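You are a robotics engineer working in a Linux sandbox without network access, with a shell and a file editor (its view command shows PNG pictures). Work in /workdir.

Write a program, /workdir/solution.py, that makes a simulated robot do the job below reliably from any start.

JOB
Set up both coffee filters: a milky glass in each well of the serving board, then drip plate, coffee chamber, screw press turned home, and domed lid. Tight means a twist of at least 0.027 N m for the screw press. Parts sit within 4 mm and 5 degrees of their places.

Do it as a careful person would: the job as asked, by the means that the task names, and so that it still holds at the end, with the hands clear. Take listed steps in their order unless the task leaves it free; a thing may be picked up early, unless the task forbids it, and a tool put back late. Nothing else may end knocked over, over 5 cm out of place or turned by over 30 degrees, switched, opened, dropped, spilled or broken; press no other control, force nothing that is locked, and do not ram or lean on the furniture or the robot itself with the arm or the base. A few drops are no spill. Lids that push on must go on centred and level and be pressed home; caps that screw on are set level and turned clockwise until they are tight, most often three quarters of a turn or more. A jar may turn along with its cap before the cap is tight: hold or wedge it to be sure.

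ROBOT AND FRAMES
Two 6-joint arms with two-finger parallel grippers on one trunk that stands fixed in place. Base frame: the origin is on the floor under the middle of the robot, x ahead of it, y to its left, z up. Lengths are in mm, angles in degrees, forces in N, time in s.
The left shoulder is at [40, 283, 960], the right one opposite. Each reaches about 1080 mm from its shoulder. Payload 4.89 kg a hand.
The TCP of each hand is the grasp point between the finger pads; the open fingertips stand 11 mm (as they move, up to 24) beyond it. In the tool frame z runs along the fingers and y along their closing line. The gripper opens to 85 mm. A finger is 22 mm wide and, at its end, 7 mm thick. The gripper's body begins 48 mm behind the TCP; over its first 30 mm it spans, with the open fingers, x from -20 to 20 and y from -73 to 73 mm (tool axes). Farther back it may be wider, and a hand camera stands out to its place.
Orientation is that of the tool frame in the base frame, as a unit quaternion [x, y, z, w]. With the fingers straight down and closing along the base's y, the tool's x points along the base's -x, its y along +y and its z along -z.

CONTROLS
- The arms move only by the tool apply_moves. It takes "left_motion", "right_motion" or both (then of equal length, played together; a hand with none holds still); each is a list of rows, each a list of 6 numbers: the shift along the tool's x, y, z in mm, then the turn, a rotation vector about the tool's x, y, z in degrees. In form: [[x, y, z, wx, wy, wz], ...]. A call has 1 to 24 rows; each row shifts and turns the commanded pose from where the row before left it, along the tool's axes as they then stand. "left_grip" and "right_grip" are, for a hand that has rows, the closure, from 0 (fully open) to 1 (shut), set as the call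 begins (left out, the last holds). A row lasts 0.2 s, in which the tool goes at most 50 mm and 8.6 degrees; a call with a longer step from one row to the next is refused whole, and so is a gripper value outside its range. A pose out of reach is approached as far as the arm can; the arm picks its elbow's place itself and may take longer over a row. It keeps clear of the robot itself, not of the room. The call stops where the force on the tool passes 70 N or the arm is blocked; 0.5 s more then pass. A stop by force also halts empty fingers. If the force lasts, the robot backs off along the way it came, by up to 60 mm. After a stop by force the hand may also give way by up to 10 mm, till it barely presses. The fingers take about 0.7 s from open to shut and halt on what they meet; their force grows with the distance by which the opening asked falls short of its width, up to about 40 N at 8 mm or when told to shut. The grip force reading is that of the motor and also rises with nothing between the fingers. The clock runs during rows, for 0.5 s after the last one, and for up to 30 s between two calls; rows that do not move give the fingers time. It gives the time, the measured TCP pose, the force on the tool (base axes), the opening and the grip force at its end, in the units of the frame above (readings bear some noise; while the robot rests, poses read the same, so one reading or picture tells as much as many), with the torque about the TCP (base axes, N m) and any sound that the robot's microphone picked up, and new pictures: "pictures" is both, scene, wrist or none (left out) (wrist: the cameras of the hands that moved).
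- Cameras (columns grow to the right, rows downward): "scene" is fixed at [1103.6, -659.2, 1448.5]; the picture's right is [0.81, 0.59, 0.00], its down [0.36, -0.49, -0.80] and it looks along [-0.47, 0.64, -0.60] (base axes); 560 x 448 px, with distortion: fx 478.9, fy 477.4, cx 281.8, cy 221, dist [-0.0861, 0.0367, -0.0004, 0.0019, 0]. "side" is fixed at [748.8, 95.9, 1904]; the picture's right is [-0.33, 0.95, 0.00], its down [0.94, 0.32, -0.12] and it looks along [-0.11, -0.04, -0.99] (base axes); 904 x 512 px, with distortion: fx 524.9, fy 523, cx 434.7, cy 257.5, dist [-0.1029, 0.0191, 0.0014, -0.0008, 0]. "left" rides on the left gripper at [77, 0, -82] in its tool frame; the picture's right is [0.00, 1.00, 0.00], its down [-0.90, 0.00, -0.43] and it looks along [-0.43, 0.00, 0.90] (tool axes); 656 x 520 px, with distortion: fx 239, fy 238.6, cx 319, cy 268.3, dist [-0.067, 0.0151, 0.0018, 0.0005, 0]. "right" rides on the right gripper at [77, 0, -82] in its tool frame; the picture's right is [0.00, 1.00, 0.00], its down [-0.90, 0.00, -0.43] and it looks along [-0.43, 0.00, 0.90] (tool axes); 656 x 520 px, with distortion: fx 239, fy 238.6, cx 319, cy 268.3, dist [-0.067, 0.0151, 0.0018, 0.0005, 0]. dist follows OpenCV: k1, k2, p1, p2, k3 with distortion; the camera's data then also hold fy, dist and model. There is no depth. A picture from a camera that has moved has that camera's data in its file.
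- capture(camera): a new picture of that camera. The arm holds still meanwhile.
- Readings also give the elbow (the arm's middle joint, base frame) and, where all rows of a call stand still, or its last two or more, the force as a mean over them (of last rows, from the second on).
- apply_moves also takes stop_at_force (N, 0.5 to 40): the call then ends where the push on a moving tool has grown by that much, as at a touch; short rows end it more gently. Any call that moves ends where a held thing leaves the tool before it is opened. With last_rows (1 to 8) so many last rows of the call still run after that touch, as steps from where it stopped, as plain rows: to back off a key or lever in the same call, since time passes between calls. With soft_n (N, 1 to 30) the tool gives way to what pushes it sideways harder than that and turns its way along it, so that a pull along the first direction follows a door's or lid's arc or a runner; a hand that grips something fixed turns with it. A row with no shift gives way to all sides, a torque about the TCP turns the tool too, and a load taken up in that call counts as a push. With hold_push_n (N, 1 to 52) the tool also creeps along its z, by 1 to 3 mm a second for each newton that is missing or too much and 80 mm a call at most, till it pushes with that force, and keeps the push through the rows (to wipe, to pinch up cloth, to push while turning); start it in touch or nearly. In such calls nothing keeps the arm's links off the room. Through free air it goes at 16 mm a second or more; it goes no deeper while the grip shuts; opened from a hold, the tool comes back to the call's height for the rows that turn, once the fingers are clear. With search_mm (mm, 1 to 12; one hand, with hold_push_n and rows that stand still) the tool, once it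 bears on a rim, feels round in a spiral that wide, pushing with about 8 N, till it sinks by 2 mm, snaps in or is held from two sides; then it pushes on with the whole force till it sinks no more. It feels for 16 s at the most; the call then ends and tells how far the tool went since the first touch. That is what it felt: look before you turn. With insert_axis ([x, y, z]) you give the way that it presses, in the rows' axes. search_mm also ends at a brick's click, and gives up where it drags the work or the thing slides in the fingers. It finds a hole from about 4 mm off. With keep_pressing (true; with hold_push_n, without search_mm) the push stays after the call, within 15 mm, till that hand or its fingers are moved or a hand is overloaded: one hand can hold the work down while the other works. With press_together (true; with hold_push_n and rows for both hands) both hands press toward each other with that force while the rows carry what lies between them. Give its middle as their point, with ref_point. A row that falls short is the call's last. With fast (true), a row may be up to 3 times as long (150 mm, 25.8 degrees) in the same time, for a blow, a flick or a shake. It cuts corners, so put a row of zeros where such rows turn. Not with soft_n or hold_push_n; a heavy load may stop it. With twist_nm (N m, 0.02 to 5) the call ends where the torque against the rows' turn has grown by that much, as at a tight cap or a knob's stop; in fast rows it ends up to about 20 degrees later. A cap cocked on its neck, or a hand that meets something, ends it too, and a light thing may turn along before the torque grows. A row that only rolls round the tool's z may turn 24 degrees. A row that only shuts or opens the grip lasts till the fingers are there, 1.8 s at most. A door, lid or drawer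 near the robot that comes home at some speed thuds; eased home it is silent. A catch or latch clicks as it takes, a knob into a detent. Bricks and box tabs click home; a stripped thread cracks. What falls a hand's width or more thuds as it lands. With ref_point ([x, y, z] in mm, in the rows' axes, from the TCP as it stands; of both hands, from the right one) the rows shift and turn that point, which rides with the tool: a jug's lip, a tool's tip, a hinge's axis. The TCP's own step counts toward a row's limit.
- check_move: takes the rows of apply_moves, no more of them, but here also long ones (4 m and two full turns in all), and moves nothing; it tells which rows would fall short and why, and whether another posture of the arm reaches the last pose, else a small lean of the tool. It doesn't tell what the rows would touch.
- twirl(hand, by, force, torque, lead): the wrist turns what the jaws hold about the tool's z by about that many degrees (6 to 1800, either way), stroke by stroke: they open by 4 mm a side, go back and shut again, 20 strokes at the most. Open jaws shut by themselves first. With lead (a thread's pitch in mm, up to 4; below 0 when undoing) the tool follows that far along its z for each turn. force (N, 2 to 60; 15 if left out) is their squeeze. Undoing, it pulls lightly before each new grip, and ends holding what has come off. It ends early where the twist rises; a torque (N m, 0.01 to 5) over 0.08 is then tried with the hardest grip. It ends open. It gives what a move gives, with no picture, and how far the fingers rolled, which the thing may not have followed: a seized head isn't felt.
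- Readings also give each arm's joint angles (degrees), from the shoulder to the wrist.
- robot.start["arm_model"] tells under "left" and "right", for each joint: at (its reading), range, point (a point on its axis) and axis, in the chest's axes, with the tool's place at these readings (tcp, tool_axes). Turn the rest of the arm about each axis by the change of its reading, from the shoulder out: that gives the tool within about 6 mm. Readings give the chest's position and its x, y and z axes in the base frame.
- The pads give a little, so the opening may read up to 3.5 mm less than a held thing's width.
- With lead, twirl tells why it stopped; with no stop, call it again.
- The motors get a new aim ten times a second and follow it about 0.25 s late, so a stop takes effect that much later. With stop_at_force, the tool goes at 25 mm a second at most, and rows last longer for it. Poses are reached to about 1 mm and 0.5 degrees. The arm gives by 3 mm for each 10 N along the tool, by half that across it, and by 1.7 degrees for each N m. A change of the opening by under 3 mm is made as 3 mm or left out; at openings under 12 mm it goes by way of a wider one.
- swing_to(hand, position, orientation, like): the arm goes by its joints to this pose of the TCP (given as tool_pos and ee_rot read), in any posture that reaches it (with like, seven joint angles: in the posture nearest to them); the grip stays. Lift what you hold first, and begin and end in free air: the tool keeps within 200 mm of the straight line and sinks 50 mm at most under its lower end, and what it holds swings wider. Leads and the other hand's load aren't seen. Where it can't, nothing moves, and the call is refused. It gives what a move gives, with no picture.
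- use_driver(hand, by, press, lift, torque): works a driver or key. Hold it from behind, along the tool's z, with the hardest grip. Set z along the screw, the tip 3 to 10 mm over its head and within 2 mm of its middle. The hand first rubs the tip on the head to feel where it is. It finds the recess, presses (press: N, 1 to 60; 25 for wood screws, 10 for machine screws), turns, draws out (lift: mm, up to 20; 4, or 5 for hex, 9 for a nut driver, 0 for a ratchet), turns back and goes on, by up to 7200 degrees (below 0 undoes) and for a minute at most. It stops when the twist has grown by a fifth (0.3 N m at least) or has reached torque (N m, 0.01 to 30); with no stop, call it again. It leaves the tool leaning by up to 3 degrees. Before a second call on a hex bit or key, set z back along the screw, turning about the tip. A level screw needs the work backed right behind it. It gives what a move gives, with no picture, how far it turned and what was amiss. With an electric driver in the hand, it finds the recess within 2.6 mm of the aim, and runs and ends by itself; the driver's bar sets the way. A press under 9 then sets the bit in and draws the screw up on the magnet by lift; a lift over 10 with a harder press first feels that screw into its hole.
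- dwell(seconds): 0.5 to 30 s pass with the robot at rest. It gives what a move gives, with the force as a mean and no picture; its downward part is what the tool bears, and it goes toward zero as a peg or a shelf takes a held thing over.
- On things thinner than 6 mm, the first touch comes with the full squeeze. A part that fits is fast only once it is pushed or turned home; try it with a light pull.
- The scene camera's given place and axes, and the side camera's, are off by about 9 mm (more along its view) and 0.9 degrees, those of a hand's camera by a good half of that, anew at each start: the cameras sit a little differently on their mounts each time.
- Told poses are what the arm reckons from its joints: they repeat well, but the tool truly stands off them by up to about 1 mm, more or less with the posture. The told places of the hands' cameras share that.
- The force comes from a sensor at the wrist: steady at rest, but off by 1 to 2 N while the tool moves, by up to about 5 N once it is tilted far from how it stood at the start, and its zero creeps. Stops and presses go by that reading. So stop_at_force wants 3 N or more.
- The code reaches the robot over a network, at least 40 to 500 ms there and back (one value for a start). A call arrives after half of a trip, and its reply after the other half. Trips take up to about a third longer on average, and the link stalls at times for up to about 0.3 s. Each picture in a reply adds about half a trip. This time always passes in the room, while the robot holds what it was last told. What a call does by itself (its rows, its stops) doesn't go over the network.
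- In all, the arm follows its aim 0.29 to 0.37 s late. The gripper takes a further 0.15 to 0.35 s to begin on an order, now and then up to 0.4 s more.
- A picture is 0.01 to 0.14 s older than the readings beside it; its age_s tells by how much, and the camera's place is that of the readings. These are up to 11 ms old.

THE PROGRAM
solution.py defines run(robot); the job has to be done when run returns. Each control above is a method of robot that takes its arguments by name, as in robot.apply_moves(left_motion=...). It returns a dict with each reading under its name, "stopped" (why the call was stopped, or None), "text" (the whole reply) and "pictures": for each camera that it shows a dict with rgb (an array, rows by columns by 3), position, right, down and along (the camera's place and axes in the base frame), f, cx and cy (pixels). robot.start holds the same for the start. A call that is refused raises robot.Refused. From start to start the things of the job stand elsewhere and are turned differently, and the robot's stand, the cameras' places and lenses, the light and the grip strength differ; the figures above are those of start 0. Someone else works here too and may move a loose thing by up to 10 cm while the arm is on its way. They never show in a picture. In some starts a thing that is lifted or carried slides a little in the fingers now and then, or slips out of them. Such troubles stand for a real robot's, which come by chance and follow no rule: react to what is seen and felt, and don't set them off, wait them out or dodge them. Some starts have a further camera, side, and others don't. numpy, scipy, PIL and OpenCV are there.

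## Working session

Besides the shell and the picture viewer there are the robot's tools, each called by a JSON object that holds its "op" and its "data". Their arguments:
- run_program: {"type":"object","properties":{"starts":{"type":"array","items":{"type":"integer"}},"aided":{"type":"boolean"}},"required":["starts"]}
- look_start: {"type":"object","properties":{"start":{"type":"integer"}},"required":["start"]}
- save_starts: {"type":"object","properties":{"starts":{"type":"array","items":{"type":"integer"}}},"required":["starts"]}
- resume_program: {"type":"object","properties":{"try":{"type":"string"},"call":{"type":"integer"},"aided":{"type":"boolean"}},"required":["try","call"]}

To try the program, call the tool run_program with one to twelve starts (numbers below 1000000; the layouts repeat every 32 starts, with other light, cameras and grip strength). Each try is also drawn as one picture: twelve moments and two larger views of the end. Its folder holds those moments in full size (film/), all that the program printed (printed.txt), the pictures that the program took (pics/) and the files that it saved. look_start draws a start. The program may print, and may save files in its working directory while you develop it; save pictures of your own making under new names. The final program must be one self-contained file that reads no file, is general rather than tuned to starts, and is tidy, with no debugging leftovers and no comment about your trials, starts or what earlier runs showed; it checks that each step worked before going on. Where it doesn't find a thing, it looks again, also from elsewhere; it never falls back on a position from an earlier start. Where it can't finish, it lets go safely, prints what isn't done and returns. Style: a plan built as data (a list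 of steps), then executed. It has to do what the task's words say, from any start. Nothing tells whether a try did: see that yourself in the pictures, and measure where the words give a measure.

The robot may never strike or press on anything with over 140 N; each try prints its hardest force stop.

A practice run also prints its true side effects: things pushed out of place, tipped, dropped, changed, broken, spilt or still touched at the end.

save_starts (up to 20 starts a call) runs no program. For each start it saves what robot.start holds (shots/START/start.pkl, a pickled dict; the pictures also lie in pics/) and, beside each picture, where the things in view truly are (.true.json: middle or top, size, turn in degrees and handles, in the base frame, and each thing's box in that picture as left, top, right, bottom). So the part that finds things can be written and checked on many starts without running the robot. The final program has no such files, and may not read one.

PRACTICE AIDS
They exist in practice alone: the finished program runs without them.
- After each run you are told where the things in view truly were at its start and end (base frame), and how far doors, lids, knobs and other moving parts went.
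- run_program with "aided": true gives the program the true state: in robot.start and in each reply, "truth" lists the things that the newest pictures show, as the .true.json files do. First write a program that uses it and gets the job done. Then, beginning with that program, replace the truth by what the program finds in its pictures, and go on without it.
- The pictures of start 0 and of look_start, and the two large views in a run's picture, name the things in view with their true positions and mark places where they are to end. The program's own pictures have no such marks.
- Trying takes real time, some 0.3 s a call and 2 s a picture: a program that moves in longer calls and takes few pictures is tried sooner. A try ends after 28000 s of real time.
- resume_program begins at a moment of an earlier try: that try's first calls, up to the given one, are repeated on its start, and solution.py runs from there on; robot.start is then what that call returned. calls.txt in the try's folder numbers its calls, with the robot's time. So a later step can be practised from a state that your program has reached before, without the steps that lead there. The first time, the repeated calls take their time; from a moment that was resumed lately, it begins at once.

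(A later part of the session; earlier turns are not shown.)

```bash
cd /workdir && sed -n 250,400p src/c_find.py && cat src/e_job.py
```

```text
    return Part(part.kind, foot, axes[:, 2]), support


def fallen_guesses(views, world, sought, middle, reach):
    """Rough poses in which a part may rest within reach of a place, on the counter or on the board.

    The outlines are those that it would show at the place itself, so the likeliest spots are gone over again.
    """
    kind, margin = sought.kind, 30
    on_counter = list(resting_poses(kind, world.top))
    poses = on_counter + [(axes, height + BOARD_HEIGHT) for axes, height in on_counter]
    grid = level_grid(middle[:2] - reach - 2 * margin, middle[:2] + reach + 2 * margin, world.top, 2.0)
    middles, totals = grid[margin:-margin:2, margin:-margin:2, :2], [0] * len(poses)
    if room_around(middles, world.board()).min() > kind.radius:
        poses = on_counter
    for view in views:
        totals = [total + sheets for total, sheets in zip(totals, fallen_scores(view, kind, poses, grid, margin))]
    scores = np.array([np.mean(np.log(np.maximum(total / len(views), 0.01)), axis=0) for total in totals])
    scores[len(on_counter):, room_around(middles, world.board()) > kind.radius] = -9
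    scores[:, room_around(middles, world.things([sought])) < -15] = -9
    best = scores.max(0)
    for i, j in sorted(peaks(best, -9, 15), key=lambda index: -best[index])[:2 * (reach > 50)]:
        yield from itertools.islice(fallen_guesses(views, world, sought, middles[i, j], 20), 12)
    for i, j in sorted(peaks(best, -9, 3), key=lambda index: -best[index]):
        for axes, height in (poses[number] for number in np.argsort(-scores[:, i, j])[:4]):
            yield Part(kind, np.r_[middles[i, j] - kind.height / 2 * axes[:2, 2], height], axes[:, 2])


def could_rest(part, world, sought):
    """Whether a pose has a part neither sunk into the counter nor floating over it and over what stands there."""
    (x, y, radius, _), obstacles = part.bounds(), world.obstacles([sought])
    beneath = obstacles[np.linalg.norm(obstacles[:, :2] - [x, y], axis=1) < obstacles[:, 2] + radius]
    lowest = part.foot[2] + np.min(body_points(part.kind) @ axes_along(part.up)[2])
    return world.top - 6 < lowest < beneath[:, 3].max(initial=world.top) + 6


def find_fallen(views, world, sought, guesses):
    """Up to three distinct poses in which a part may rest, that the guesses lead to; the clearest first."""
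    def possible(part, found=()):
        return could_rest(part, world, sought) and all(
            np.linalg.norm(part.middle() - other.middle()) > (35 if other.kind is part.kind else 15)
            for other in (*world.parts([sought]), *found))

    def clearest(parts, count):
        fits = [fit_any_way(views, part) for part in itertools.islice(filter(possible, parts), count)]
        return sorted(fits, key=lambda fit: -fit[1])

    found = []
    for part, support in clearest((part for part, _ in clearest(guesses, 60)), 12):
        if support > LEAST_SUPPORT and possible(part, found):
            found.append(part)
    return found[:3]


def open_end_up(view, chamber):
    """A chamber with its axis pointing to its open end, which is dark within."""
    near_end = chamber.up * np.sign((view.frame()[0] - chamber.middle()) @ chamber.up)
    spots = chamber.middle() + ring(12, CHAMBER.height / 2, 12)[0] @ axes_along(near_end).T
    up = near_end if sample(view.cues["dark"], view.project(spots)[None]).mean() > 0.6 else -near_end
    return Part(CHAMBER, chamber.middle() - CHAMBER.height / 2 * up, up)


def find_press(view, chamber):
    """The foot of a press that is sunk in a chamber, from where its knob shows on the axis; None if it does not."""
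    fits = [fit_part([view], KNOB_TOP, chamber + height * UP) for height in np.arange(HOME_RISE, 40, 4.5)]
    foot, _, support = max(fits, key=lambda fit: fit[2])
    eye = view.frame()[0]
    ray = foot + PRESS.height * UP - eye
    knob = eye + ray * (ray[:2] @ (chamber - eye)[:2]) / (ray[:2] @ ray[:2])
    on_axis = np.linalg.norm((knob - chamber)[:2]) < 2.5
    return np.r_[chamber[:2], knob[2] - PRESS.height] if on_axis and support > 0.5 else None


def gap_between(one, other):
    return np.linalg.norm((one.foot - other.foot)[:2]) - one.kind.radius - other.kind.radius


def find_rims(views, low, high, top, taken):
    """Level rims of any size, as rows of x, y, radius and top: the bowls, dishes and glasses on the counter."""
    step, radii, candidates, rims = 3.0, np.arange(27, 100, 3), [], []
    grid = level_grid(low, high, top, step)
    for height in range(15, 150, 5):
        total, weight = pooled_cue(views, grid + height * UP, "ring")
        maps = np.array([mark_map((total, weight + 0.3), step, "ring", radius) for radius in radii])
        candidates += [(maps[:, i, j].max(), *grid[i, j, :2], radii[maps[:, i, j].argmax()], top + height)
                       for i, j in peaks(maps.max(0), 0.3, 9)]
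    for _, x, y, radius, height in sorted(candidates, reverse=True):
        if all(np.hypot(x - other[0], y - other[1]) > radius + other[2] - 15 for other in (*rims, *taken)):
            patch = level_grid(np.array([x, y]) - radius - 9, np.array([x, y]) + radius + 10, height, step)
            middle = slice(len(patch) // 2 - 1, len(patch) // 2 + 2)
            scores = [mark_map(pooled_cue([view], patch, "ring"), step, "ring", radius)[middle, middle].max() for view in views]
            if sorted(scores)[-2] > 0.35:
                rims.append((x, y, radius + 2, height + 5))
    return np.reshape(rims, (-1, 4))


# ---------------------------------------------------------------- the steps

TRIES = 6
FALLEN = 12.0      # the tilt from which a part has to be stood up before it is taken
TALLEST = 105.0    # of the things on the counter
BOARD_GAZES = ((0, 15, 240), (90, 0, 240), (160, -30, 260), (-90, 0, 240))    # turn, lean and distance
SURVEYS = (((-430, 70), (-300, -70), (-170, 70), (170, -70), (300, 70), (430, -70)),    # along and across the board
           ((-560, 0), (-380, -170), (-120, -170), (120, -170), (380, -170), (560, 0), (380, 170), (0, 170), (-380, 170)))
NUDGES = ((0, 0), (0, 0), (0, 0), (1.5, 0), (-1.5, 0), (0, 1.5), (0, -1.5))


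class Job:
    """The steps of the plan. Each checks its own result, and raises Unfinished where it cannot get there."""

    def __init__(self, robot):
        self.robot, self.world = robot, World()
        self.arms = [Arm(robot, side, self.world) for side in ("left", "right")]
        self.shoulders = np.array([arm.base for arm in self.arms])
        self.high_up = max(arm.pose[2] for arm in self.arms)
        self.board = self.hold = None
        self.views, self.spots = [], []

    def nearest_arm(self, place):
        return min(self.arms, key=lambda arm: np.linalg.norm((arm.base - place)[:2]))

    def park(self, arm):
        goal = np.array([arm.base[0] + 370, 0.9 * arm.base[1], self.high_up, 0, 0])
        if np.linalg.norm(arm.pose[:3] - goal[:3]) > 10:
            arm.travel(goal)

    def make_way(self, arm):
        for other in self.arms:
            if other is not arm:
                self.park(other)
        return arm

    # ---- the board and the parts

    def overviews(self):
        """Views of the whole workplace: those of the start, then new ones with the hands elsewhere."""
        fixed = {name: picture for name, picture in self.robot.start["pictures"].items() if name in ("scene", "side")}
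        yield [View(picture, np.zeros(6)) for picture in fixed.values()]
        for arm, ahead, aside in itertools.product(self.arms, (450, 700), (0.9, 0.3)):
            view = self.make_way(arm).look_from(np.array([ahead, aside * arm.base[1], self.high_up, 0, 10]))
            yield [view] + [View(self.robot.capture(camera=name)["pictures"][name], np.zeros(6)) for name in fixed]

    def take_board(self, board):
        """Notes the board. Until the parts are found, all the counter counts as covered with tall things."""
        self.board, self.world.top = board, board[2]
        self.world.stacks = [{WELL: Part(WELL, well)} for well in wells_of(board)]
        self.world.clutter = np.array([[*board[:2], 3000, board[2] + TALLEST]])

    def find_board(self):
        for views in self.overviews():
            for guess in board_guesses(views, self.shoulders)[:2]:
                target = np.r_[guess[:2], max(guess[2], self.high_up - 400)]
                view = self.make_way(self.nearest_arm(target)).look_at(target, 0, 15, 360)
                for closer in board_guesses([view] + views, self.shoulders)[:2]:
                    board, support = fit_board([view], closer)
                    if support > 0.4:
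                        return self.take_board(board)
        raise Unfinished("it does not show in any picture")

    def survey(self, arm, spots):
        """Views of those of some spots, given along and across the board, that lie on an arm's side."""
        along = np.subtract(*self.world.wells()[::-1]) / WELL_SPACING
        targets = [self.board[:3] + a * along + b * np.cross(UP, along) for a, b in spots]
        targets = [np.r_[max(x, arm.base[0] + 240), y, z] for x, y, z in targets]
        targets = [target for target in targets if self.nearest_arm(target) is arm]
        self.spots += targets
        leans = [np.clip((np.linalg.norm(arm.base - target) - 800) / 6, 0, 20) for target in targets]
        return [self.make_way(arm).look_at(target, 0, lean, 310) for target, lean in zip(targets, leans)]

    def calibrate_cameras(self):
        """Each hand views the board from all sides, which tells how its camera truly sits."""
        boards = []
        for arm in sorted(self.arms, key=lambda arm: np.linalg.norm((arm.base - self.board[:3])[:2])):
            views = []
            for further in (0, 50):
                views += [self.make_way(arm).look_at(self.board[:3], turn + further / 2, lean, distance + further)
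                          for turn, lean, distance in BOARD_GAZES]
                guess = [*board_guesses(views, self.shoulders), self.board][0]
                views += [] if further else self.survey(arm, SURVEYS[0])
                arm.camera_error[:] = 0
                board, support = fit_board(views, self.board if further else guess, arm.camera_error)
                if support > 0.7:
                    break
            else:
                raise Unfinished(f"the board does not show clearly to the {arm.side} camera")
            arm.wells = wells_of(board)
            self.views += views
            boards.append(board)
        self.take_board(np.r_[np.mean(boards, axis=0)[:3], boards[0][3]])

    def on_counter(self, views, low, high):
        """The parts that stand on the counter within a rectangle."""
        return [part for part in find_parts(views, low, high, self.world.top)
                if np.min(np.linalg.norm(self.world.wells() - part.foot, axis=1)) > 45]

    def take_stock(self):
        for spots in ((), *SURVEYS[1:]):
            self.views += [view for arm in self.arms for view in self.survey(arm, spots)]
            low, high = np.min(self.spots, axis=0)[:2] - 170, np.max(self.spots, axis=0)[:2] + 170
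            parts = self.on_counter(self.views, low, high)
            missing = [kind.name for kind in KINDS if sum(part.kind is kind for part in parts) < 2]
            if not missing:
                break
        else:
            raise Unfinished("fewer than two show of: " + ", ".join(missing))
        self.world.loose = [part for kind in KINDS for part in [p for p in parts if p.kind is kind][:2]]
        self.world.places = [part.foot for part in self.world.loose]
        self.world.clutter = np.reshape([part.bounds() for part in parts if part not in self.world.loose], (-1, 4))
        rims = find_rims(self.views, low - 70, high + 70, self.world.top, self.world.obstacles())
        self.world.clutter = np.vstack([self.world.clutter, rims])
        self.views.clear()

    def notice(self, views, middle, reach):
        """Notes where the loose parts near a place stand now, and returns those that show."""
        found, seen = self.on_counter(views, middle[:2] - reach, middle[:2] + reach), []
        pairs = [(new, old) for new in found for old in self.world.loose if new.kind is old.kind]
        for new, old in sorted(pairs, key=lambda pair: gap_between(*pair)):
            moved = np.linalg.norm(new.foot - old.foot)
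            if new in found and old not in seen and moved < reach:
                old.foot = new.foot if moved > 10 else old.foot
                found.remove(new)
                seen.append(old)
        return seen

    def candidates(self, part):
        """Looks ever farther around a part's last place. Yields poses that it may have, and how well each shows."""
        kind, last = part.kind, np.r_[part.middle()[:2], self.world.top]
        seats = [Part(kind, seat_on(stack, kind)) for stack in self.world.stacks
                 if np.linalg.norm(stack[WELL].foot - last) < 150]
        for middle in (last, *last + ring(220, 0, 6)[0]):
            arm = self.make_way(self.nearest_arm(middle))
            views = [arm.look_at(np.r_[max(spot[0], arm.base[0] + 240), spot[1:]], 0, 10, 300)
                     for spot in middle + ring(70, 0, 4)[0]]
            self.notice(views, middle, 170)
            guesses = itertools.chain([part], seats, fallen_guesses(views, self.world, part, middle, 150))
            for guess in find_fallen(views, self.world, part, guesses):
                arm = self.make_way(self.nearest_arm(guess.foot))
                found, support = fit_any_way([arm.look_at(guess.middle(), turn, 10, 220) for turn in (-35, 35)], guess)
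                if could_rest(found, self.world, part):
                    yield found, support

    def search(self, part):
        """Finds a part that is not where it was; it may have fallen over."""
        found, best = None, 0.5
        for candidate, support in self.candidates(part):
            if support > best:
                found, best = candidate, support
            if best > 0.65:
                break
        if found is None:
            raise Unfinished(f"the {part.kind.name} is not to be found")
        if part.kind is CHAMBER:
            arm = self.make_way(self.nearest_arm(found.foot))
            along = (found.bearing() - arm.heading(found.foot) + 90) % 180 - 90 if found.tilt() > FALLEN else 0
            found = open_end_up(arm.look_at(found.middle(), along, 30 * np.hypot(*found.up[:2]), 220), found)
        level = found.tilt() < 4 and abs(found.foot[2] - self.world.top) < 4
        part.foot, part.up = (np.r_[found.middle()[:2], self.world.top], UP) if level else (found.foot, found.up)

    def stand_up(self, part, shunned):
        """Stands a fallen part up, or first gives it the room for that; then looks how it rests."""
        way = best_turnover(self.arms, part, shunned)
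        shunned.append(self.turn_over(part, way) if way else self.shove(part, *best_shove(self.arms, part, shunned)))
        self.search(part)

    def shove(self, part, arm, start, end):
        """Pushes a part along the counter with shut fingers. Returns the pose that this began from."""
        self.make_way(arm).grip(0)
        arm.look_from(raised(start, TURNOVER_LIFT))
        if not arm.glide([start], 5, stop_at_force=4):
            arm.glide([end], 5, stop_at_force=6)
            part.foot = part.foot + SHOVE * (arm.pose - start)[:3] / np.linalg.norm(end - start)
        self.withdraw(arm, TURNOVER_LIFT)
        return start

    def turn_over(self, part, way):
        """Takes a part by its body, turns it and lets it down on a free spot. Returns the pose that it was taken in."""
        arm, opening = self.make_way(way.arm), body_opening(way.width)
        arm.look_from(raised(way.take, TURNOVER_LIFT), opening=opening)
        arm.glide([way.take], 5, stop_at_force=4)
        if arm.pose[2] - way.take[2] < 5 and abs(arm.grip(0) - way.width) < 7:
            self.world.loose.remove(part)
            arm.load = way.load
            if not arm.travel(raised(way.put, TURNOVER_LIFT), rise=TURNOVER_LIFT):
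                arm.glide([raised(way.put, 25)], 12)
            arm.glide([raised(arm.pose, way.put[2] - 5 - arm.pose[2])], 3, stop_at_force=4)
            part.foot, part.up = np.r_[arm.pose[:2], self.world.top], UP
            self.world.loose.append(part)
            arm.load = NO_LOAD
        arm.grip(opening)
        self.withdraw(arm, TURNOVER_LIFT)
        return way.take

    # ---- taking a part

    def choose_part(self, kind, well):
        """Of the loose parts of a kind, the one whose way to this well leaves the best way for the other."""
        def cost(part, stack):
            return best_grip(self.arms, part, stack).cost + 0.03 * np.linalg.norm(part.foot - stack[WELL].foot)

        stacks = [self.world.stacks[well], self.world.stacks[1 - well]]
        orders = itertools.permutations(part for part in self.world.loose if part.kind is kind)
        return min(orders, key=lambda order: sum(map(cost, order, stacks)))[0]

    @staticmethod
    def still_there(part, view, reach=6.0):
        """Whether a view shows a part near its place; if so, that is measured anew."""
        foot = find_again([view], part.kind, part.foot, reach)
        if foot is not None:
            part.foot = foot
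        return foot is not None

    def locate(self, part, view, reach=6.0):
        """The same for a part that is to be taken: off the counter it may stand askew."""
        askew = find_askew(view, part) if part.foot[2] > self.world.top + 3 else None
        if askew:
            part.foot, part.up = askew
        return bool(askew) or self.still_there(part, view, reach)

    def reach_for(self, grip, wary):
        """Brings the open fingers round a part, looking at it on the way. Tells whether they got there.

        The fingers hide much of it at last, so only a wary hand turns back when it does not show between them.
        """
        arm, part, kind = self.make_way(grip.arm), grip.part, grip.part.kind
        hover, planned = hover_height(self.world, part), grip.pose()
        view = arm.look_from(raised(planned, hover), opening=kind.opening)
        seen = self.notice([view], part.foot, 150) if part.foot[2] < self.world.top + 3 else []
        if not self.locate(part, view, 11) and part not in seen:
            self.search(part)
            return False
        room = arm.clearance(grip.pose()[None], kind.opening, self.world.around(part))
        if np.linalg.norm(grip.pose() - planned) > 6 or room < 1 or part.tilt() > FALLEN:
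            return False
        arm.glide([raised(grip.pose(), kind.height - kind.floor + 14)], look=True)
        if self.locate(part, arm.settled_view()):
            pose, between = grip.pose(), replace(part)
            if not arm.glide([raised(pose, kind.height - kind.floor + 10), pose], 5, stop_at_force=4, look=True):
                if (self.locate(between, arm.view()) or not wary) and np.linalg.norm(between.foot - part.foot) < 3:
                    return True
        arm.glide([arm.within_reach(raised(arm.pose, grip.pose()[2] + hover - arm.pose[2]))], 20)
        return False

    def pick(self, part, stack):
        shunned, yaws = [], []
        for attempt in range(TRIES):
            while part.tilt() > FALLEN:
                if len(shunned) == TRIES:
                    raise Unfinished("it has fallen over and does not stay upright")
                self.stand_up(part, shunned)
            grip = best_grip(self.arms, part, stack, yaws)
            yaws.append(grip.yaw)
            if grip.cost >= HOPELESS:
                raise Unfinished("no hand has the reach and the room to carry it there")
            if self.reach_for(grip, wary=attempt % 2 == 0):
                if abs(grip.arm.grip(0, look=True) - part.kind.width) < 4:
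                    self.hold = Hold(grip, grip.arm.settled_view())
                    self.world.loose.remove(part)
                    return
                grip.arm.grip(part.kind.opening)
        raise Unfinished("the fingers do not get hold of it")

    # ---- setting it down

    def setting_pose(self, stack):
        hold = self.hold
        poses, costs = setting_poses(hold.arm, hold.part, stack, hold.offset, hold.lean)
        return poses[np.argmin(costs + 0.05 * abs(poses[:, 3] - hold.arm.pose[3]))]

    def sight_seat(self, stack):
        """Carries the load to beside its seat, and measures what it is to be set on."""
        hold, under = self.hold, stack[GOES_ON[self.hold.kind]]
        poses = sighting_poses(hold.arm, self.setting_pose(stack), under, hold.kind)
        for pose, reach in zip(poses, (6, 6, 20, 40)):
            pose[4] = hold.lean
            rise = max(0, self.world.top + BOARD_HEIGHT + 10 - hold.foot()[2])
            view = hold.arm.look_from(pose, rise=rise)
            if hold.follow(view):
                view.cover(hold.arm.load)
                if self.still_there(under, view, reach):
                    return
        raise Mishap(f"it does not show in the fingers, or the {under.kind.name} is not where it was")

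    def lower(self, seat, yaw, wary):
        """Lowers the load until it bears, and tells whether that is in its seat."""
        hold, arm, kind = self.hold, self.hold.arm, self.hold.kind
        above = lambda height: hand_at(seat + height * UP, hold.offset, yaw, hold.lean)
        if hold.support(arm.look_from(above(kind.lip + 12))) < STILL_SEATED and wary:
            return False
        arm.glide([above(kind.lip + 8), above(kind.lip + 4)], 8)
        arm.glide([above(-8)], 2.5, stop_at_force=4)
        hold.make_sure()
        if hold.foot()[2] - seat[2] > kind.lip / 2 + 0.5:
            return False
        if kind in (PRESS, LID):
            arm.glide([above(-14)], 2.5, stop_at_force=12)
        return True

    def put(self, stack):
        kind = self.hold.kind
        for attempt, nudge in enumerate(NUDGES):
            self.sight_seat(stack)
            seat = seat_on(stack, kind) + [*nudge, 0]
            if self.lower(seat, self.setting_pose(stack)[3], wary=attempt % 2 == 0):
                self.hold.part.foot, self.hold.part.up = np.r_[self.hold.foot()[:2], seat[2]], UP
                return
        raise Mishap("it does not go into its seat")

    def release(self):
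        """Opens, draws the fingers up past the part, and returns a view of it."""
        arm, kind = self.hold.arm, self.hold.kind
        self.world.loose.append(self.hold.part)
        self.hold, arm.load = None, NO_LOAD
        arm.grip(release_opening(kind))
        return self.withdraw(arm, kind.height - kind.floor + 15)

    @staticmethod
    def withdraw(arm, height):
        clear = raised(arm.pose, height)
        arm.glide(arm.within_reach(np.linspace(arm.pose, clear, 5)), 20)
        arm.glide([arm.within_reach(raised(clear, 15))], 20, opening=FULL_OPENING, look=True)
        return arm.settled_view()

    def press_is_below(self, rise, press, chamber, view):
        """Whether a view shows a press in a chamber, with its foot less than so much above the chamber's."""
        foot = find_press(view, chamber.foot) if self.still_there(chamber, view) else None
        if foot is not None:
            press.foot, press.up = foot, UP
        return foot is not None and foot[2] - chamber.foot[2] < rise

    def sits_well(self, stack, part, view, leeway):
        """Whether a view shows a part level and in its place."""
        under = stack[GOES_ON[part.kind]]
        if part.kind is PRESS:
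            return self.press_is_below(PRESS.rise + 4, part, under, view)
        if not self.still_there(part, view):
            return False
        axes = fit_part([view], CONTOURS[part.kind], part.foot, freedoms=NEARLY_LEVEL)[1]
        return axes[2, 2] > np.cos(np.radians(leeway + 1)) and np.linalg.norm((part.foot - under.foot)[:2]) < leeway

    def shows_seated(self, stack, part):
        """The same, looking from up to three sides."""
        seat = seat_on(stack, part.kind)
        arm = self.make_way(self.nearest_arm(seat))
        return any(self.sits_well(stack, part, arm.look_at(seat, turn, 10, 190), 4) for turn in (0, 40, -40))

    def has_caught(self, stack, part):
        """Whether a part is a press that sits on the thread, so that lifting it would lift the chamber."""
        return part.kind is PRESS and self.shows_seated(stack, part)

    def put_aside(self):
        """Sets the load down on a free spot of the counter and lets go. Tells whether it was still in the fingers."""
        hold, arm, part = self.hold, self.hold.arm, self.hold.part
        if hold.gripped():
            conditions = 40, release_opening(hold.kind), self.world.obstacles()
            rated = [rated_poses(arm, spot, hold.offset, hold.lean, *conditions)
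                     for spot in free_spots(self.world, part) or [part.foot]]
            poses, costs = (np.concatenate(column) for column in zip(*rated))
            pose = poses[np.argmin(costs + 0.05 * np.linalg.norm(poses - arm.pose, axis=1))]
            arm.travel(raised(pose, 35), rise=10)
            if hold.gripped():
                arm.glide([raised(arm.pose, pose[2] - 8 - arm.pose[2])], 2.5, stop_at_force=4)
        part.foot, part.up, gripped = np.r_[hold.foot()[:2], self.world.top], UP, hold.gripped()
        self.release()
        return gripped

    def carry_to(self, stack, part):
        for attempt in range(TRIES):
            self.pick(part, stack)
            try:
                self.put(stack)
            except Mishap as mishap:
                reason = str(mishap)
                if self.put_aside():
                    self.mend(stack, GOES_ON[part.kind])
                elif self.has_caught(stack, part):
                    break
                self.search(part)
            else:
                reason, leeway = "it does not stay in its seat", min(3 + 0.5 * attempt, 4)
                if self.sits_well(stack, part, self.release(), leeway) or self.has_caught(stack, part):
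                    break
        else:
            raise Unfinished(reason)
        self.world.loose.remove(part)
        stack[part.kind] = part

    def mend(self, stack, kind):
        """Sets a part again that no longer shows in its seat. Tells whether that was needed."""
        if kind is WELL or self.shows_seated(stack, stack[kind]):
            return False
        self.world.loose.append(stack.pop(kind))
        self.carry_to(stack, self.world.loose[-1])
        return True

    def set_part(self, kind, well):
        self.carry_to(self.world.stacks[well], self.choose_part(kind, well))

    # ---- the screw press

    def turn_home(self, well):
        stack = self.world.stacks[well]
        chamber, press, knob = stack[CHAMBER], stack[PRESS], Knob(self.arms, stack)
        view = self.make_way(knob.arm).look_from(knob.pose(knob.middle, 50), opening=FULL_OPENING)
        home = False
        for push in (12, 12, 15):
            if not self.still_there(chamber, view):
                raise Unfinished("the chamber is not where it was")
            if home and np.linalg.norm(knob.off_centre()) < 2.5:
                break
            knob.approach()
            tight = home or knob.turn_until_tight(push)
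            knob.centre()
            view = self.withdraw(knob.arm, 35)
            low = self.press_is_below(HOME_RISE + 2, press, chamber, view)
            home = tight and (low or knob.turned > 5 * 360)
        if not home:
            raise Unfinished("it does not come tight")

    # ---- the end

    def inspect(self):
        """Looks at the finished filters once more, and sets again a lid that has shifted."""
        for _ in range(4):
            if not any(self.mend(stack, LID) for stack in self.world.stacks):
                return
        raise Unfinished("a lid does not stay in its place")

    def clear_hands(self):
        """Sets down whatever is still held, and takes both hands away."""
        if self.hold:
            self.put_aside()
        for arm in self.arms:
            if arm.read("grip_width") < PRESS.width + 5:
                arm.grip(PRESS.width + 10)
            self.park(arm)


# ---------------------------------------------------------------- the plan

@dataclass(frozen=True)
class Step:
    title: str
    action: object
    arguments: tuple = ()


def make_plan():
    plan = [Step("find the serving board", Job.find_board),
            Step("calibrate the hand cameras", Job.calibrate_cameras),
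            Step("find the parts", Job.take_stock)]
    for kind, well in itertools.product(KINDS, (0, 1)):
        plan.append(Step(f"set the {kind.name} of filter {well + 1}", Job.set_part, (kind, well)))
        if kind is PRESS:
            plan.append(Step(f"turn the {kind.name} of filter {well + 1} home", Job.turn_home, (well,)))
    return plan + [Step("inspect both filters", Job.inspect)]


def run(robot):
    job, plan = Job(robot), make_plan()
    for number, step in enumerate(plan):
        try:
            step.action(job, *step.arguments)
        except (Unfinished, robot.Refused) as reason:
            print(f"Could not {step.title}: {reason}.")
            print("Not done: " + "; ".join(left.title for left in plan[number:]) + ".")
            break
    else:
        print("Both filters are set up.")
    try:
        job.clear_hands()
    except robot.Refused as reason:
        print(f"Could not take the hands away: {reason}.")
```

```bash
cd /workdir && cat src/d_grip.py
```

```text
# ---------------------------------------------------------------- choosing poses

TURNS = np.arange(-165.0, 166.0, 15.0)
HOPELESS = 1e4


@dataclass
class Grip:
    """How an arm is to take a part."""
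    cost: float
    arm: Arm
    part: Part
    yaw: float
    lean: float

    def pose(self):
        return hand_at(self.part.upright_foot(), grip_offset(self.part.kind, self.lean), self.yaw, self.lean)


def pose_costs(arm, poses, lift, opening, obstacles, load=NO_LOAD):
    """What each of some poses costs in reach, also when lifted, and in room."""
    spare = np.minimum(arm.spare(poses), arm.spare(raised(poses, lift)))
    gap = arm.clearance(poses, opening, obstacles, load)
    return 0.8 * np.maximum(0, 25 - spare) + 2 * np.maximum(0, 20 - gap) + HOPELESS * ((spare < 3) | (gap < 2))


def rated_poses(arm, foot, offset, lean, *conditions):
    """The hand's poses all round a part, and what each costs."""
    poses = hand_at(foot, offset, arm.heading(foot) + TURNS, lean)
    return poses, pose_costs(arm, poses, *conditions) + 0.03 * abs(TURNS)


def setting_poses(arm, part, stack, offset, lean):
    kind, obstacles = part.kind, arm.world.obstacles([part, *stack.values()])
    return rated_poses(arm, seat_on(stack, kind), offset, lean, kind.lip + 30, release_opening(kind), obstacles)


def release_opening(kind):
    return min(FULL_OPENING, kind.width + (10 if kind is PRESS else 20))


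def hover_height(world, part):
    """How far above its grip a hand stands clear of a part and of its neighbours."""
    return max(world.top + 110 - part.foot[2], part.kind.height + 25) - part.kind.floor


def best_grip(arms, part, stack, failed_yaws=()):
    """The arm, yaw and lean that best take a part and set it on a stack."""
    kind, world, best = part.kind, arms[0].world, None
    obstacles = world.around(part)
    for lean in sorted(np.arange(-kind.max_lean, kind.max_lean + 1, 5.0), key=abs):
        if best and best.cost < abs(lean):
            break
        offset = grip_offset(kind, lean)
        for arm in arms:
            picks, pick_costs = rated_poses(arm, part.upright_foot(), offset, lean, hover_height(world, part) - 10,
                                            kind.opening, obstacles)
            pick_costs += 4 * sum(abs(wrap(picks[:, 3] - yaw)) < 25 for yaw in failed_yaws)
            set_costs = setting_poses(arm, part, stack, offset, lean)[1]
            costs = pick_costs + np.min(set_costs + 0.03 * abs(TURNS[:, None] - TURNS), axis=1)
            cost = costs.min() + abs(lean) + 0.5 * max(0, lean - 10)
            if best is None or cost < best.cost:
                best = Grip(cost, arm, part, picks[costs.argmin(), 3], lean)
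    return best


def sighting_poses(arm, place, under, kind):
    """Poses near the one that sets a load, from which the camera sees past it to its seat; the best first."""
    shifts = np.vstack([ring(radius, kind.lip + 35, 12)[0] for radius in (45, 70, 95)])
    poses = arm.within_reach(arm.overhead(place + np.pad(shifts, ((0, 0), (0, 2))), kind.width), 5)
    centres, radii = arm.balls(poses, kind.width, arm.load)
    eyes = (poses[:, :3] + tool_axes(poses) @ arm.camera_place)[:, None]
    rays = under.foot + ring(under.kind.radius, under.kind.height, 16)[0] - eyes
    rays /= np.linalg.norm(rays, axis=-1, keepdims=True)
    squares = np.sum((centres - eyes) ** 2, -1) - (radii + 3) ** 2
    hidden = np.einsum("nri,nbi->nrb", rays, centres - eyes) > np.sqrt(np.where(squares > 900, squares, np.inf))[:, None]
    hidden = hidden.any(-1) | (rays @ tool_axes(place) @ arm.camera_axes[:, 2] < 0.75)
    costs = 100 * hidden.mean(1) + 30 * rays[..., 2].mean(1) + 0.05 * np.linalg.norm((poses - place)[:, :3], axis=1)
    chosen = []
    for pose in poses[np.argsort(costs)]:
        if all(np.linalg.norm(pose - other) > 40 for other in chosen):
            chosen.append(pose)
    return chosen


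def best_stroke(arms, stack):
    """The arm, the lean and the rising yaws between which a hand turns a press farthest in one stroke."""
    foot, choices = seat_on(stack, PRESS), []
    for arm, lean in itertools.product(arms, (0, 5, 10, 15, 20)):
        widest = 90 if lean else 165
        poses = hand_at(foot, grip_offset(PRESS, lean), arm.heading(foot) + np.arange(-widest, widest + 1, 5), lean)
        room = arm.clearance(poses, release_opening(PRESS), arm.world.obstacles(stack.values()))
        runs, count = label((arm.spare(poses) > 4) & (room > 5))
        for run in range(1, count + 1):
            yaws = poses[runs == run, 3]
            choices.append((np.ptp(yaws) - lean + 0.01 * arm.spare(poses).max(), arm, lean, yaws[0], yaws[-1]))
    merit, *stroke = max(choices, key=lambda choice: choice[0], default=[0])
    if merit < 40:
        raise Unfinished("no hand has the reach and the room to turn it")
    return stroke


# ---------------------------------------------------------------- standing a fallen part up

LEANS = np.arange(-55, 56, 5)
BODY_GRIPS = {  # the height of the grip, the width there, and the tilt from which the part rights itself
    GLASS: (65, 59, 10), PLATE: (9, 78, 25), CHAMBER: (38, 57, 15), PRESS: (40, 16, 20), LID: (5, 66, 35)}
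TURNOVER_LIFT = 60
SHOVE = 55


@dataclass
class Turnover:
    """How an arm is to take a fallen part, and how to let it down again."""
    cost: float
    arm: Arm
    take: np.ndarray
    width: float
    pitch: float      # the part's tilt ahead of the hand, or None if it is taken by its two ends
    put: np.ndarray = None
    load: np.ndarray = None


def body_opening(width):
    return min(FULL_OPENING, width + 20)


def body_offset(width, lean):
    """The TCP of a hand at yaw 0 that holds a part by its body, seen from the place of that grip."""
    return tool_axes(np.r_[0, 0, 0, 0, lean])[:, 2] * (10 - fingertip(width))


def body_load(kind, upright_lean):
    height, width, _ = BODY_GRIPS[kind]
    return load_balls(kind, height * UP + body_offset(width, upright_lean), upright_lean)


def body_grips(part):
    """The ways to close the fingers on a fallen part: the height on its axis, the width, the yaw and the pitch."""
    kind, (height, width, _) = part.kind, BODY_GRIPS[part.kind]
    for turn in range(0, 360, 30 if part.tilt() > 165 else 180):
        ahead = np.hypot(*part.up[:2]) * np.cos(np.radians(turn))
        yield height, width, part.bearing() + turn, np.degrees(np.arctan2(ahead, part.up[2]))
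    if kind in (PRESS, LID) and 70 < part.tilt() < 120:
        yield from ((kind.height / 2, kind.height, part.bearing() + turn, None) for turn in (90, 270))


def body_takes(arm, part):
    """The turnovers, so far without a place to put it, that an arm can begin on a fallen part."""
    world, lifts = arm.world, np.arange(0.0, 9.0, 2.0)
    ground, things = np.vstack([world.board(), [*part.foot[:2], 3000, world.top]]), world.things([part])
    for (height, width, yaw, pitch), lean in itertools.product(body_grips(part), LEANS):
        pose = arm.unwound(hand_at(part.foot + height * part.up, body_offset(width, lean), yaw, lean))
        poses, opening = np.array([raised(pose, lift) for lift in lifts]), body_opening(width)
        low = np.minimum(arm.clearance(poses, width, ground), arm.clearance(poses, opening, ground)) < 1.5
        costs = pose_costs(arm, poses, TURNOVER_LIFT, opening, things) + 3 * lifts + HOPELESS * low
        meets_palm = part.kind is GLASS and abs(lean + pitch) > 115
        if costs.min() < HOPELESS and not meets_palm:
            yield Turnover(costs.min() + 0.01 * lean ** 2, arm, poses[costs.argmin()], width, pitch)


def free_spots(world, part):
    """Roomy spots on the counter, among the places where the parts stood, not far from a part."""
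    places, obstacles = np.array(world.places), world.obstacles([part])
    grid = level_grid(places.min(0)[:2], places.max(0)[:2], world.top, 15).reshape(-1, 3)
    spots = np.vstack([places, np.r_[part.middle()[:2], world.top], grid[Delaunay(places[:, :2]).find_simplex(grid[:, :2]) >= 0]])
    room, chosen = room_around(spots, obstacles) - part.kind.radius, []
    for number in np.argsort(0.08 * np.linalg.norm(spots - part.foot, axis=1) - np.minimum(room, 45)):
        if room[number] > 8 and all(np.linalg.norm(spots[number] - other) > 45 for other in chosen):
            chosen.append(spots[number])
    return chosen[:12]


def best_turnover(arms, part, shunned):
    """The best way to stand a fallen part on a free spot, or to lay it there for another go; None if there is none."""
    kind, world, (height, width, rights_itself) = part.kind, arms[0].world, BODY_GRIPS[part.kind]
    spots, obstacles, body = free_spots(world, part), world.obstacles([part]), body_points(kind) - height * UP

    @functools.cache
    def puts(arm, lean, pitch, width):
        above = max(21, -np.min(body @ [-np.sin(np.radians(pitch)), 0, np.cos(np.radians(pitch))]))
        rated = [rated_poses(arm, spot + above * UP, body_offset(width, lean), lean, TURNOVER_LIFT,
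                             body_opening(width), obstacles, body_load(kind, lean + pitch)) for spot in spots]
        return tuple(np.concatenate(column) for column in zip(*rated))

    def endings(way):
        """The lean and the pitch at which the part may be let down, and what that costs."""
        if way.pitch is None:
            yield way.take[4], 90, 600
            return
        for lean in LEANS:
            pitch = 5 * round(wrap(way.take[4] + way.pitch - lean) / 5)
            if abs(pitch) <= rights_itself:
                yield lean, 0, 0.01 * lean ** 2 + 15 * abs(pitch) / rights_itself
            elif (lean == way.take[4] and abs(pitch) <= 120) or (abs(way.pitch) > 120 and 70 <= abs(pitch) <= 95):
                yield lean, pitch, 300 + abs(pitch) + puts(way.arm, -pitch / 2, pitch, width)[1]

    ways = []
    for way in (way for arm in arms if spots for way in body_takes(arm, part)):
        way.cost += 150 * sum(np.linalg.norm(way.take - other) < 12 for other in shunned)
        for lean, pitch, extra in endings(way):
            poses, costs = puts(way.arm, lean, pitch, way.width)
            costs = way.cost + costs + extra + 0.05 * np.linalg.norm(poses - way.take, axis=1)
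            ways.append(replace(way, cost=costs.min(), put=poses[costs.argmin()], load=body_load(kind, lean + pitch)))
    return min((way for way in ways if way.cost < HOPELESS), key=lambda way: way.cost, default=None)


def best_shove(arms, part, shunned):
    """The arm, and the poses between which its shut fingers push a hemmed-in part to where it has more room."""
    kind, world, middle, shoves = part.kind, arms[0].world, part.middle(), []
    centres = middle + np.array([[-0.3], [0], [0.3]]) * kind.height * part.up
    body = np.array([[x, y, kind.radius, part.bounds()[3]] for x, y, _ in centres])
    obstacles = world.obstacles([part])
    for way in ring(1, 0, 16)[0]:
        rooms = [room_around(centres + far * way, obstacles).min() - kind.radius for far in np.linspace(0, SHOVE, 6)]
        if min(rooms) < min(rooms[0], 5) - 2:
            continue
        behind = middle - (np.max((middle - centres) @ way) + kind.radius) * way
        for arm, lean, gap, height in itertools.product(arms, (0, -30, 30), (12, 30), (6, BOARD_HEIGHT + 5)):
            tip = np.r_[(behind - gap * way)[:2], world.top + height + abs(lean) / 6]
            offset = -fingertip(0) * tool_axes(np.r_[0, 0, 0, 0, lean])[:, 2]
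            starts, costs = rated_poses(arm, tip, offset, lean, TURNOVER_LIFT, 0, np.vstack([obstacles, body]))
            ends = starts + np.r_[(gap + SHOVE) * way, 0, 0]
            costs += sum(pose_costs(arm, poses, 0, 0, obstacles) for poses in ((starts + ends) / 2, ends))
            costs += pose_costs(arm, raised(ends, TURNOVER_LIFT), 0, FULL_OPENING, obstacles)
            costs += height + abs(lean) + 150 * sum(np.linalg.norm(other[:2] - tip[:2]) < 12 for other in shunned)
            shoves.append((costs.min() - 5 * min(rooms[-1], 50), arm, starts[costs.argmin()], ends[costs.argmin()]))
    cost, *shove = min(shoves, key=lambda shove: shove[0], default=[HOPELESS])
    if cost > HOPELESS / 2:
        raise Unfinished(f"the {kind.name} has fallen where no hand has the reach and the room to stand it up")
    return shove


# ---------------------------------------------------------------- a part in the fingers

STILL_SEATED = 0.62


class Hold:
    """A part between the fingers. Its seat there is its foot and its axis, as two rows in the tool frame."""

    def __init__(self, grip, view):
        self.arm, self.part, self.kind = grip.arm, grip.part, grip.part.kind
        self.pads = np.array([0, 0, fingertip(self.kind.width) - self.kind.bite])
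        place, axes = view.hand
        seat = np.array([self.part.foot - place, self.part.up]) @ axes * [1, 0, 1]
        self.bias = 0
        if np.allclose(self.part.up, UP):
            foot, _, support = fit_part([view], CONTOURS[self.kind], self.part.foot, reaches=(5, 3, 2, 1.5, 1.5))
            if support > LEAST_SUPPORT and abs(axes[:, 1] @ (foot - place)) < 1.5:
                seat[0] = (foot - place) @ axes
            self.bias = self.measure(view, seat, 1.0)[0] - seat
        else:
            seat = self.measure(view, seat, 2.0)[0]
        self.sit(seat)
        self.first_support = max(0.5, self.measure(view, seat, 0.1)[1])

    def sit(self, seat):
        self.seat = seat
        self.arm.load = load_balls(self.kind, self.offset, self.lean)

    @property
    def lean(self):
        """The hand's lean that has the part upright."""
        return np.degrees(np.arctan2(-self.seat[1, 0], -self.seat[1, 2]))

    @property
    def offset(self):
        return -tool_axes(np.r_[0, 0, 0, 0, self.lean]) @ self.seat[0]

    def foot(self):
        place, axes = self.arm.aim
        return place + axes @ self.seat[0]

    def measure(self, view, seat, play):
        """The seat that a view shows within some play of a guess, and how well it shows there."""
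        place, axes = view.hand
        foot, up = (seat + self.bias) @ axes.T
        turn = lambda axis, lever: np.r_[np.cross(np.radians(axis), lever), axis]
        freedoms = play * np.array([np.r_[axes[:, 0], 0, 0, 0], np.r_[axes[:, 2], 0, 0, 0],
                                    turn(0.4 * axes[:, 1], foot - axes @ self.pads),
                                    turn(0.4 * np.cross(axes[:, 1], up), -self.kind.hold * up)])
        foot, frame, support = fit_part([view], CONTOURS[self.kind], place + foot, axes_along(up), freedoms,
                                        (4, 3, 2, 1.5) if play > 1 else (2, 1.5))
        return np.array([foot - place, frame[:, 2]]) @ axes - self.bias, support

    def slid_seats(self):
        """Seats that the part may have slid or swung to between the pads."""
        downs = np.arange(-10.5, self.kind.height - self.kind.hold + self.kind.bite - 2, 3.5)
        pivot = np.array([self.pads, np.zeros(3)])
        for swing, aside, down in itertools.product((0, -8, 8, -16, 16), (0, -3, 3), downs):
            seat = pivot + Rotation.from_euler("y", swing, degrees=True).apply(self.seat - pivot)
            seat[0] += [aside, 0, 0] - down * self.seat[1]
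            yield seat

    def gripped(self):
        return abs(self.arm.read("grip_width") - self.kind.width) < 5

    def make_sure(self):
        if not self.gripped():
            raise Mishap(f"the {self.kind.name} has left the fingers")

    def support(self, view):
        """How well a view shows the part where it sat before, as a share of how well it showed when it was taken."""
        self.make_sure()
        return self.measure(view, self.seat, 0.1)[1] / self.first_support

    def follow(self, view):
        """Follows the part where it has slid. Tells whether it shows in the fingers."""
        def clearest(seats):
            fits = [self.measure(view, seat, 2.0) for seat in seats]
            return sorted(fits, key=lambda fit: np.linalg.norm(fit[0] - self.seat, axis=1) @ [0.005, 1.7] - fit[1])

        before = self.support(view)
        if before < 0.75:
            seat, support = clearest(seat for seat, _ in clearest(self.slid_seats())[:12])[0]
            if support / self.first_support > max(before + 0.3, 0.8):
                self.sit(seat)
                return True
        return before > STILL_SEATED


# ---------------------------------------------------------------- a press in its chamber

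RISING_TWIST, TIGHT_TWIST = 0.06, 0.036    # N m; the job asks for 0.027
MOST_TURNING = 9 * 360


class Knob:
    """A hand that works the knob of a press. Its push keeps the chamber from turning along."""

    def __init__(self, arms, stack):
        self.arm, self.lean, self.low, self.high = best_stroke(arms, stack)
        self.chamber, self.middle = stack[CHAMBER], (self.low + self.high) / 2
        self.yaw, self.depth, self.turned = self.middle, 6.0, 0.0

    def off_centre(self):
        return self.chamber.foot - self.arm.well_below(self.chamber.foot)

    def pose(self, yaw, height):
        """The hand's pose at a height above the knob, drawn a little toward the axis of the well."""
        aside = self.off_centre()
        axis = self.chamber.foot - aside * min(1, 2 / (np.linalg.norm(aside) + 1e-6))
        return hand_at(axis + (PRESS.rise - 1.5 + height) * UP, grip_offset(PRESS, self.lean), yaw, self.lean)

    def approach(self):
        self.arm.grip(PRESS.width + 10)
        path = self.arm.within_reach([self.pose(self.middle, height) for height in (28, 20, 12, 6, 0)])
        if self.arm.glide(path, 5, stop_at_force=6):
            raise Unfinished("the fingers do not get round the knob")

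    def roll(self, end, height=0.0, **options):
        count = int(np.ceil(abs(end - self.yaw) / (8 if self.lean else 23))) + 1
        stopped = self.arm.follow([self.pose(yaw, height) for yaw in np.linspace(self.yaw, end, count)], **options)
        self.yaw = np.clip(self.arm.pose[3], self.low, self.high) if stopped else end
        return stopped

    def pinch(self, yaw):
        self.roll(yaw)
        if abs(self.arm.grip(0) - PRESS.width) > 4:
            raise Unfinished("the fingers miss the knob")

    def bear_down(self, push):
        unloaded = self.arm.read("contact_force")[2]
        for _ in range(3):
            self.arm.glide([self.pose(self.yaw, -self.depth)], 4)
            force = self.arm.read("contact_force")[2] - unloaded
            if abs(force - push) < 1.2:
                break
            self.depth = np.clip(self.depth + 0.5 * (push - force), 2, 0.8 * push)

    def let_go(self):
        self.arm.glide([self.pose(self.yaw, 0)], 5)
        self.arm.grip(PRESS.width + 9)

    def twist(self):
        """The twist that the last move ended with. It fades while the hand rests, which gives its zero."""
        ended_with, zeros = self.arm.read("ft_torque")[2], []
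        for _ in range(3):
            self.arm.call([[0.0] * 6])
            zeros.append(self.arm.read("ft_torque")[2])
        return ended_with - np.mean(zeros)

    def stroke(self, start, push):
        """One long turn clockwise. Tells whether the twist rose."""
        self.pinch(start)
        self.bear_down(push)
        rose = self.roll(self.low, -self.depth, twist_nm=RISING_TWIST) or self.twist() > TIGHT_TWIST
        self.turned += start - self.yaw
        self.let_go()
        return bool(rose)

    def tighten(self, push):
        """A short turn that no stop ends, as a stop lets the hand spring back. Tells whether the twist lasts."""
        self.pinch(self.high)
        self.bear_down(push)
        twists = []
        for share in (0.7, 0.8, 0.9, 1.0):
            self.roll(self.high - share * min(70, self.high - self.low), -self.depth)
            twists.append(self.twist())
        self.let_go()
        return np.median(twists) > TIGHT_TWIST

    def turn_until_tight(self, push):
        span = self.high - self.low
        starts = itertools.cycle((self.high, self.high - min(80, span / 3)))
        strokes = itertools.islice(starts, int(MOST_TURNING / span * 1.3) + 1)
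        return any(self.stroke(start, push) and self.tighten(push) for start in strokes)

    def centre(self):
        """Two pinches across each other draw the filter back over its well."""
        for yaw in (min(self.high, self.middle + 90), self.middle):
            self.pinch(yaw)
            self.arm.grip(PRESS.width + 9)
```

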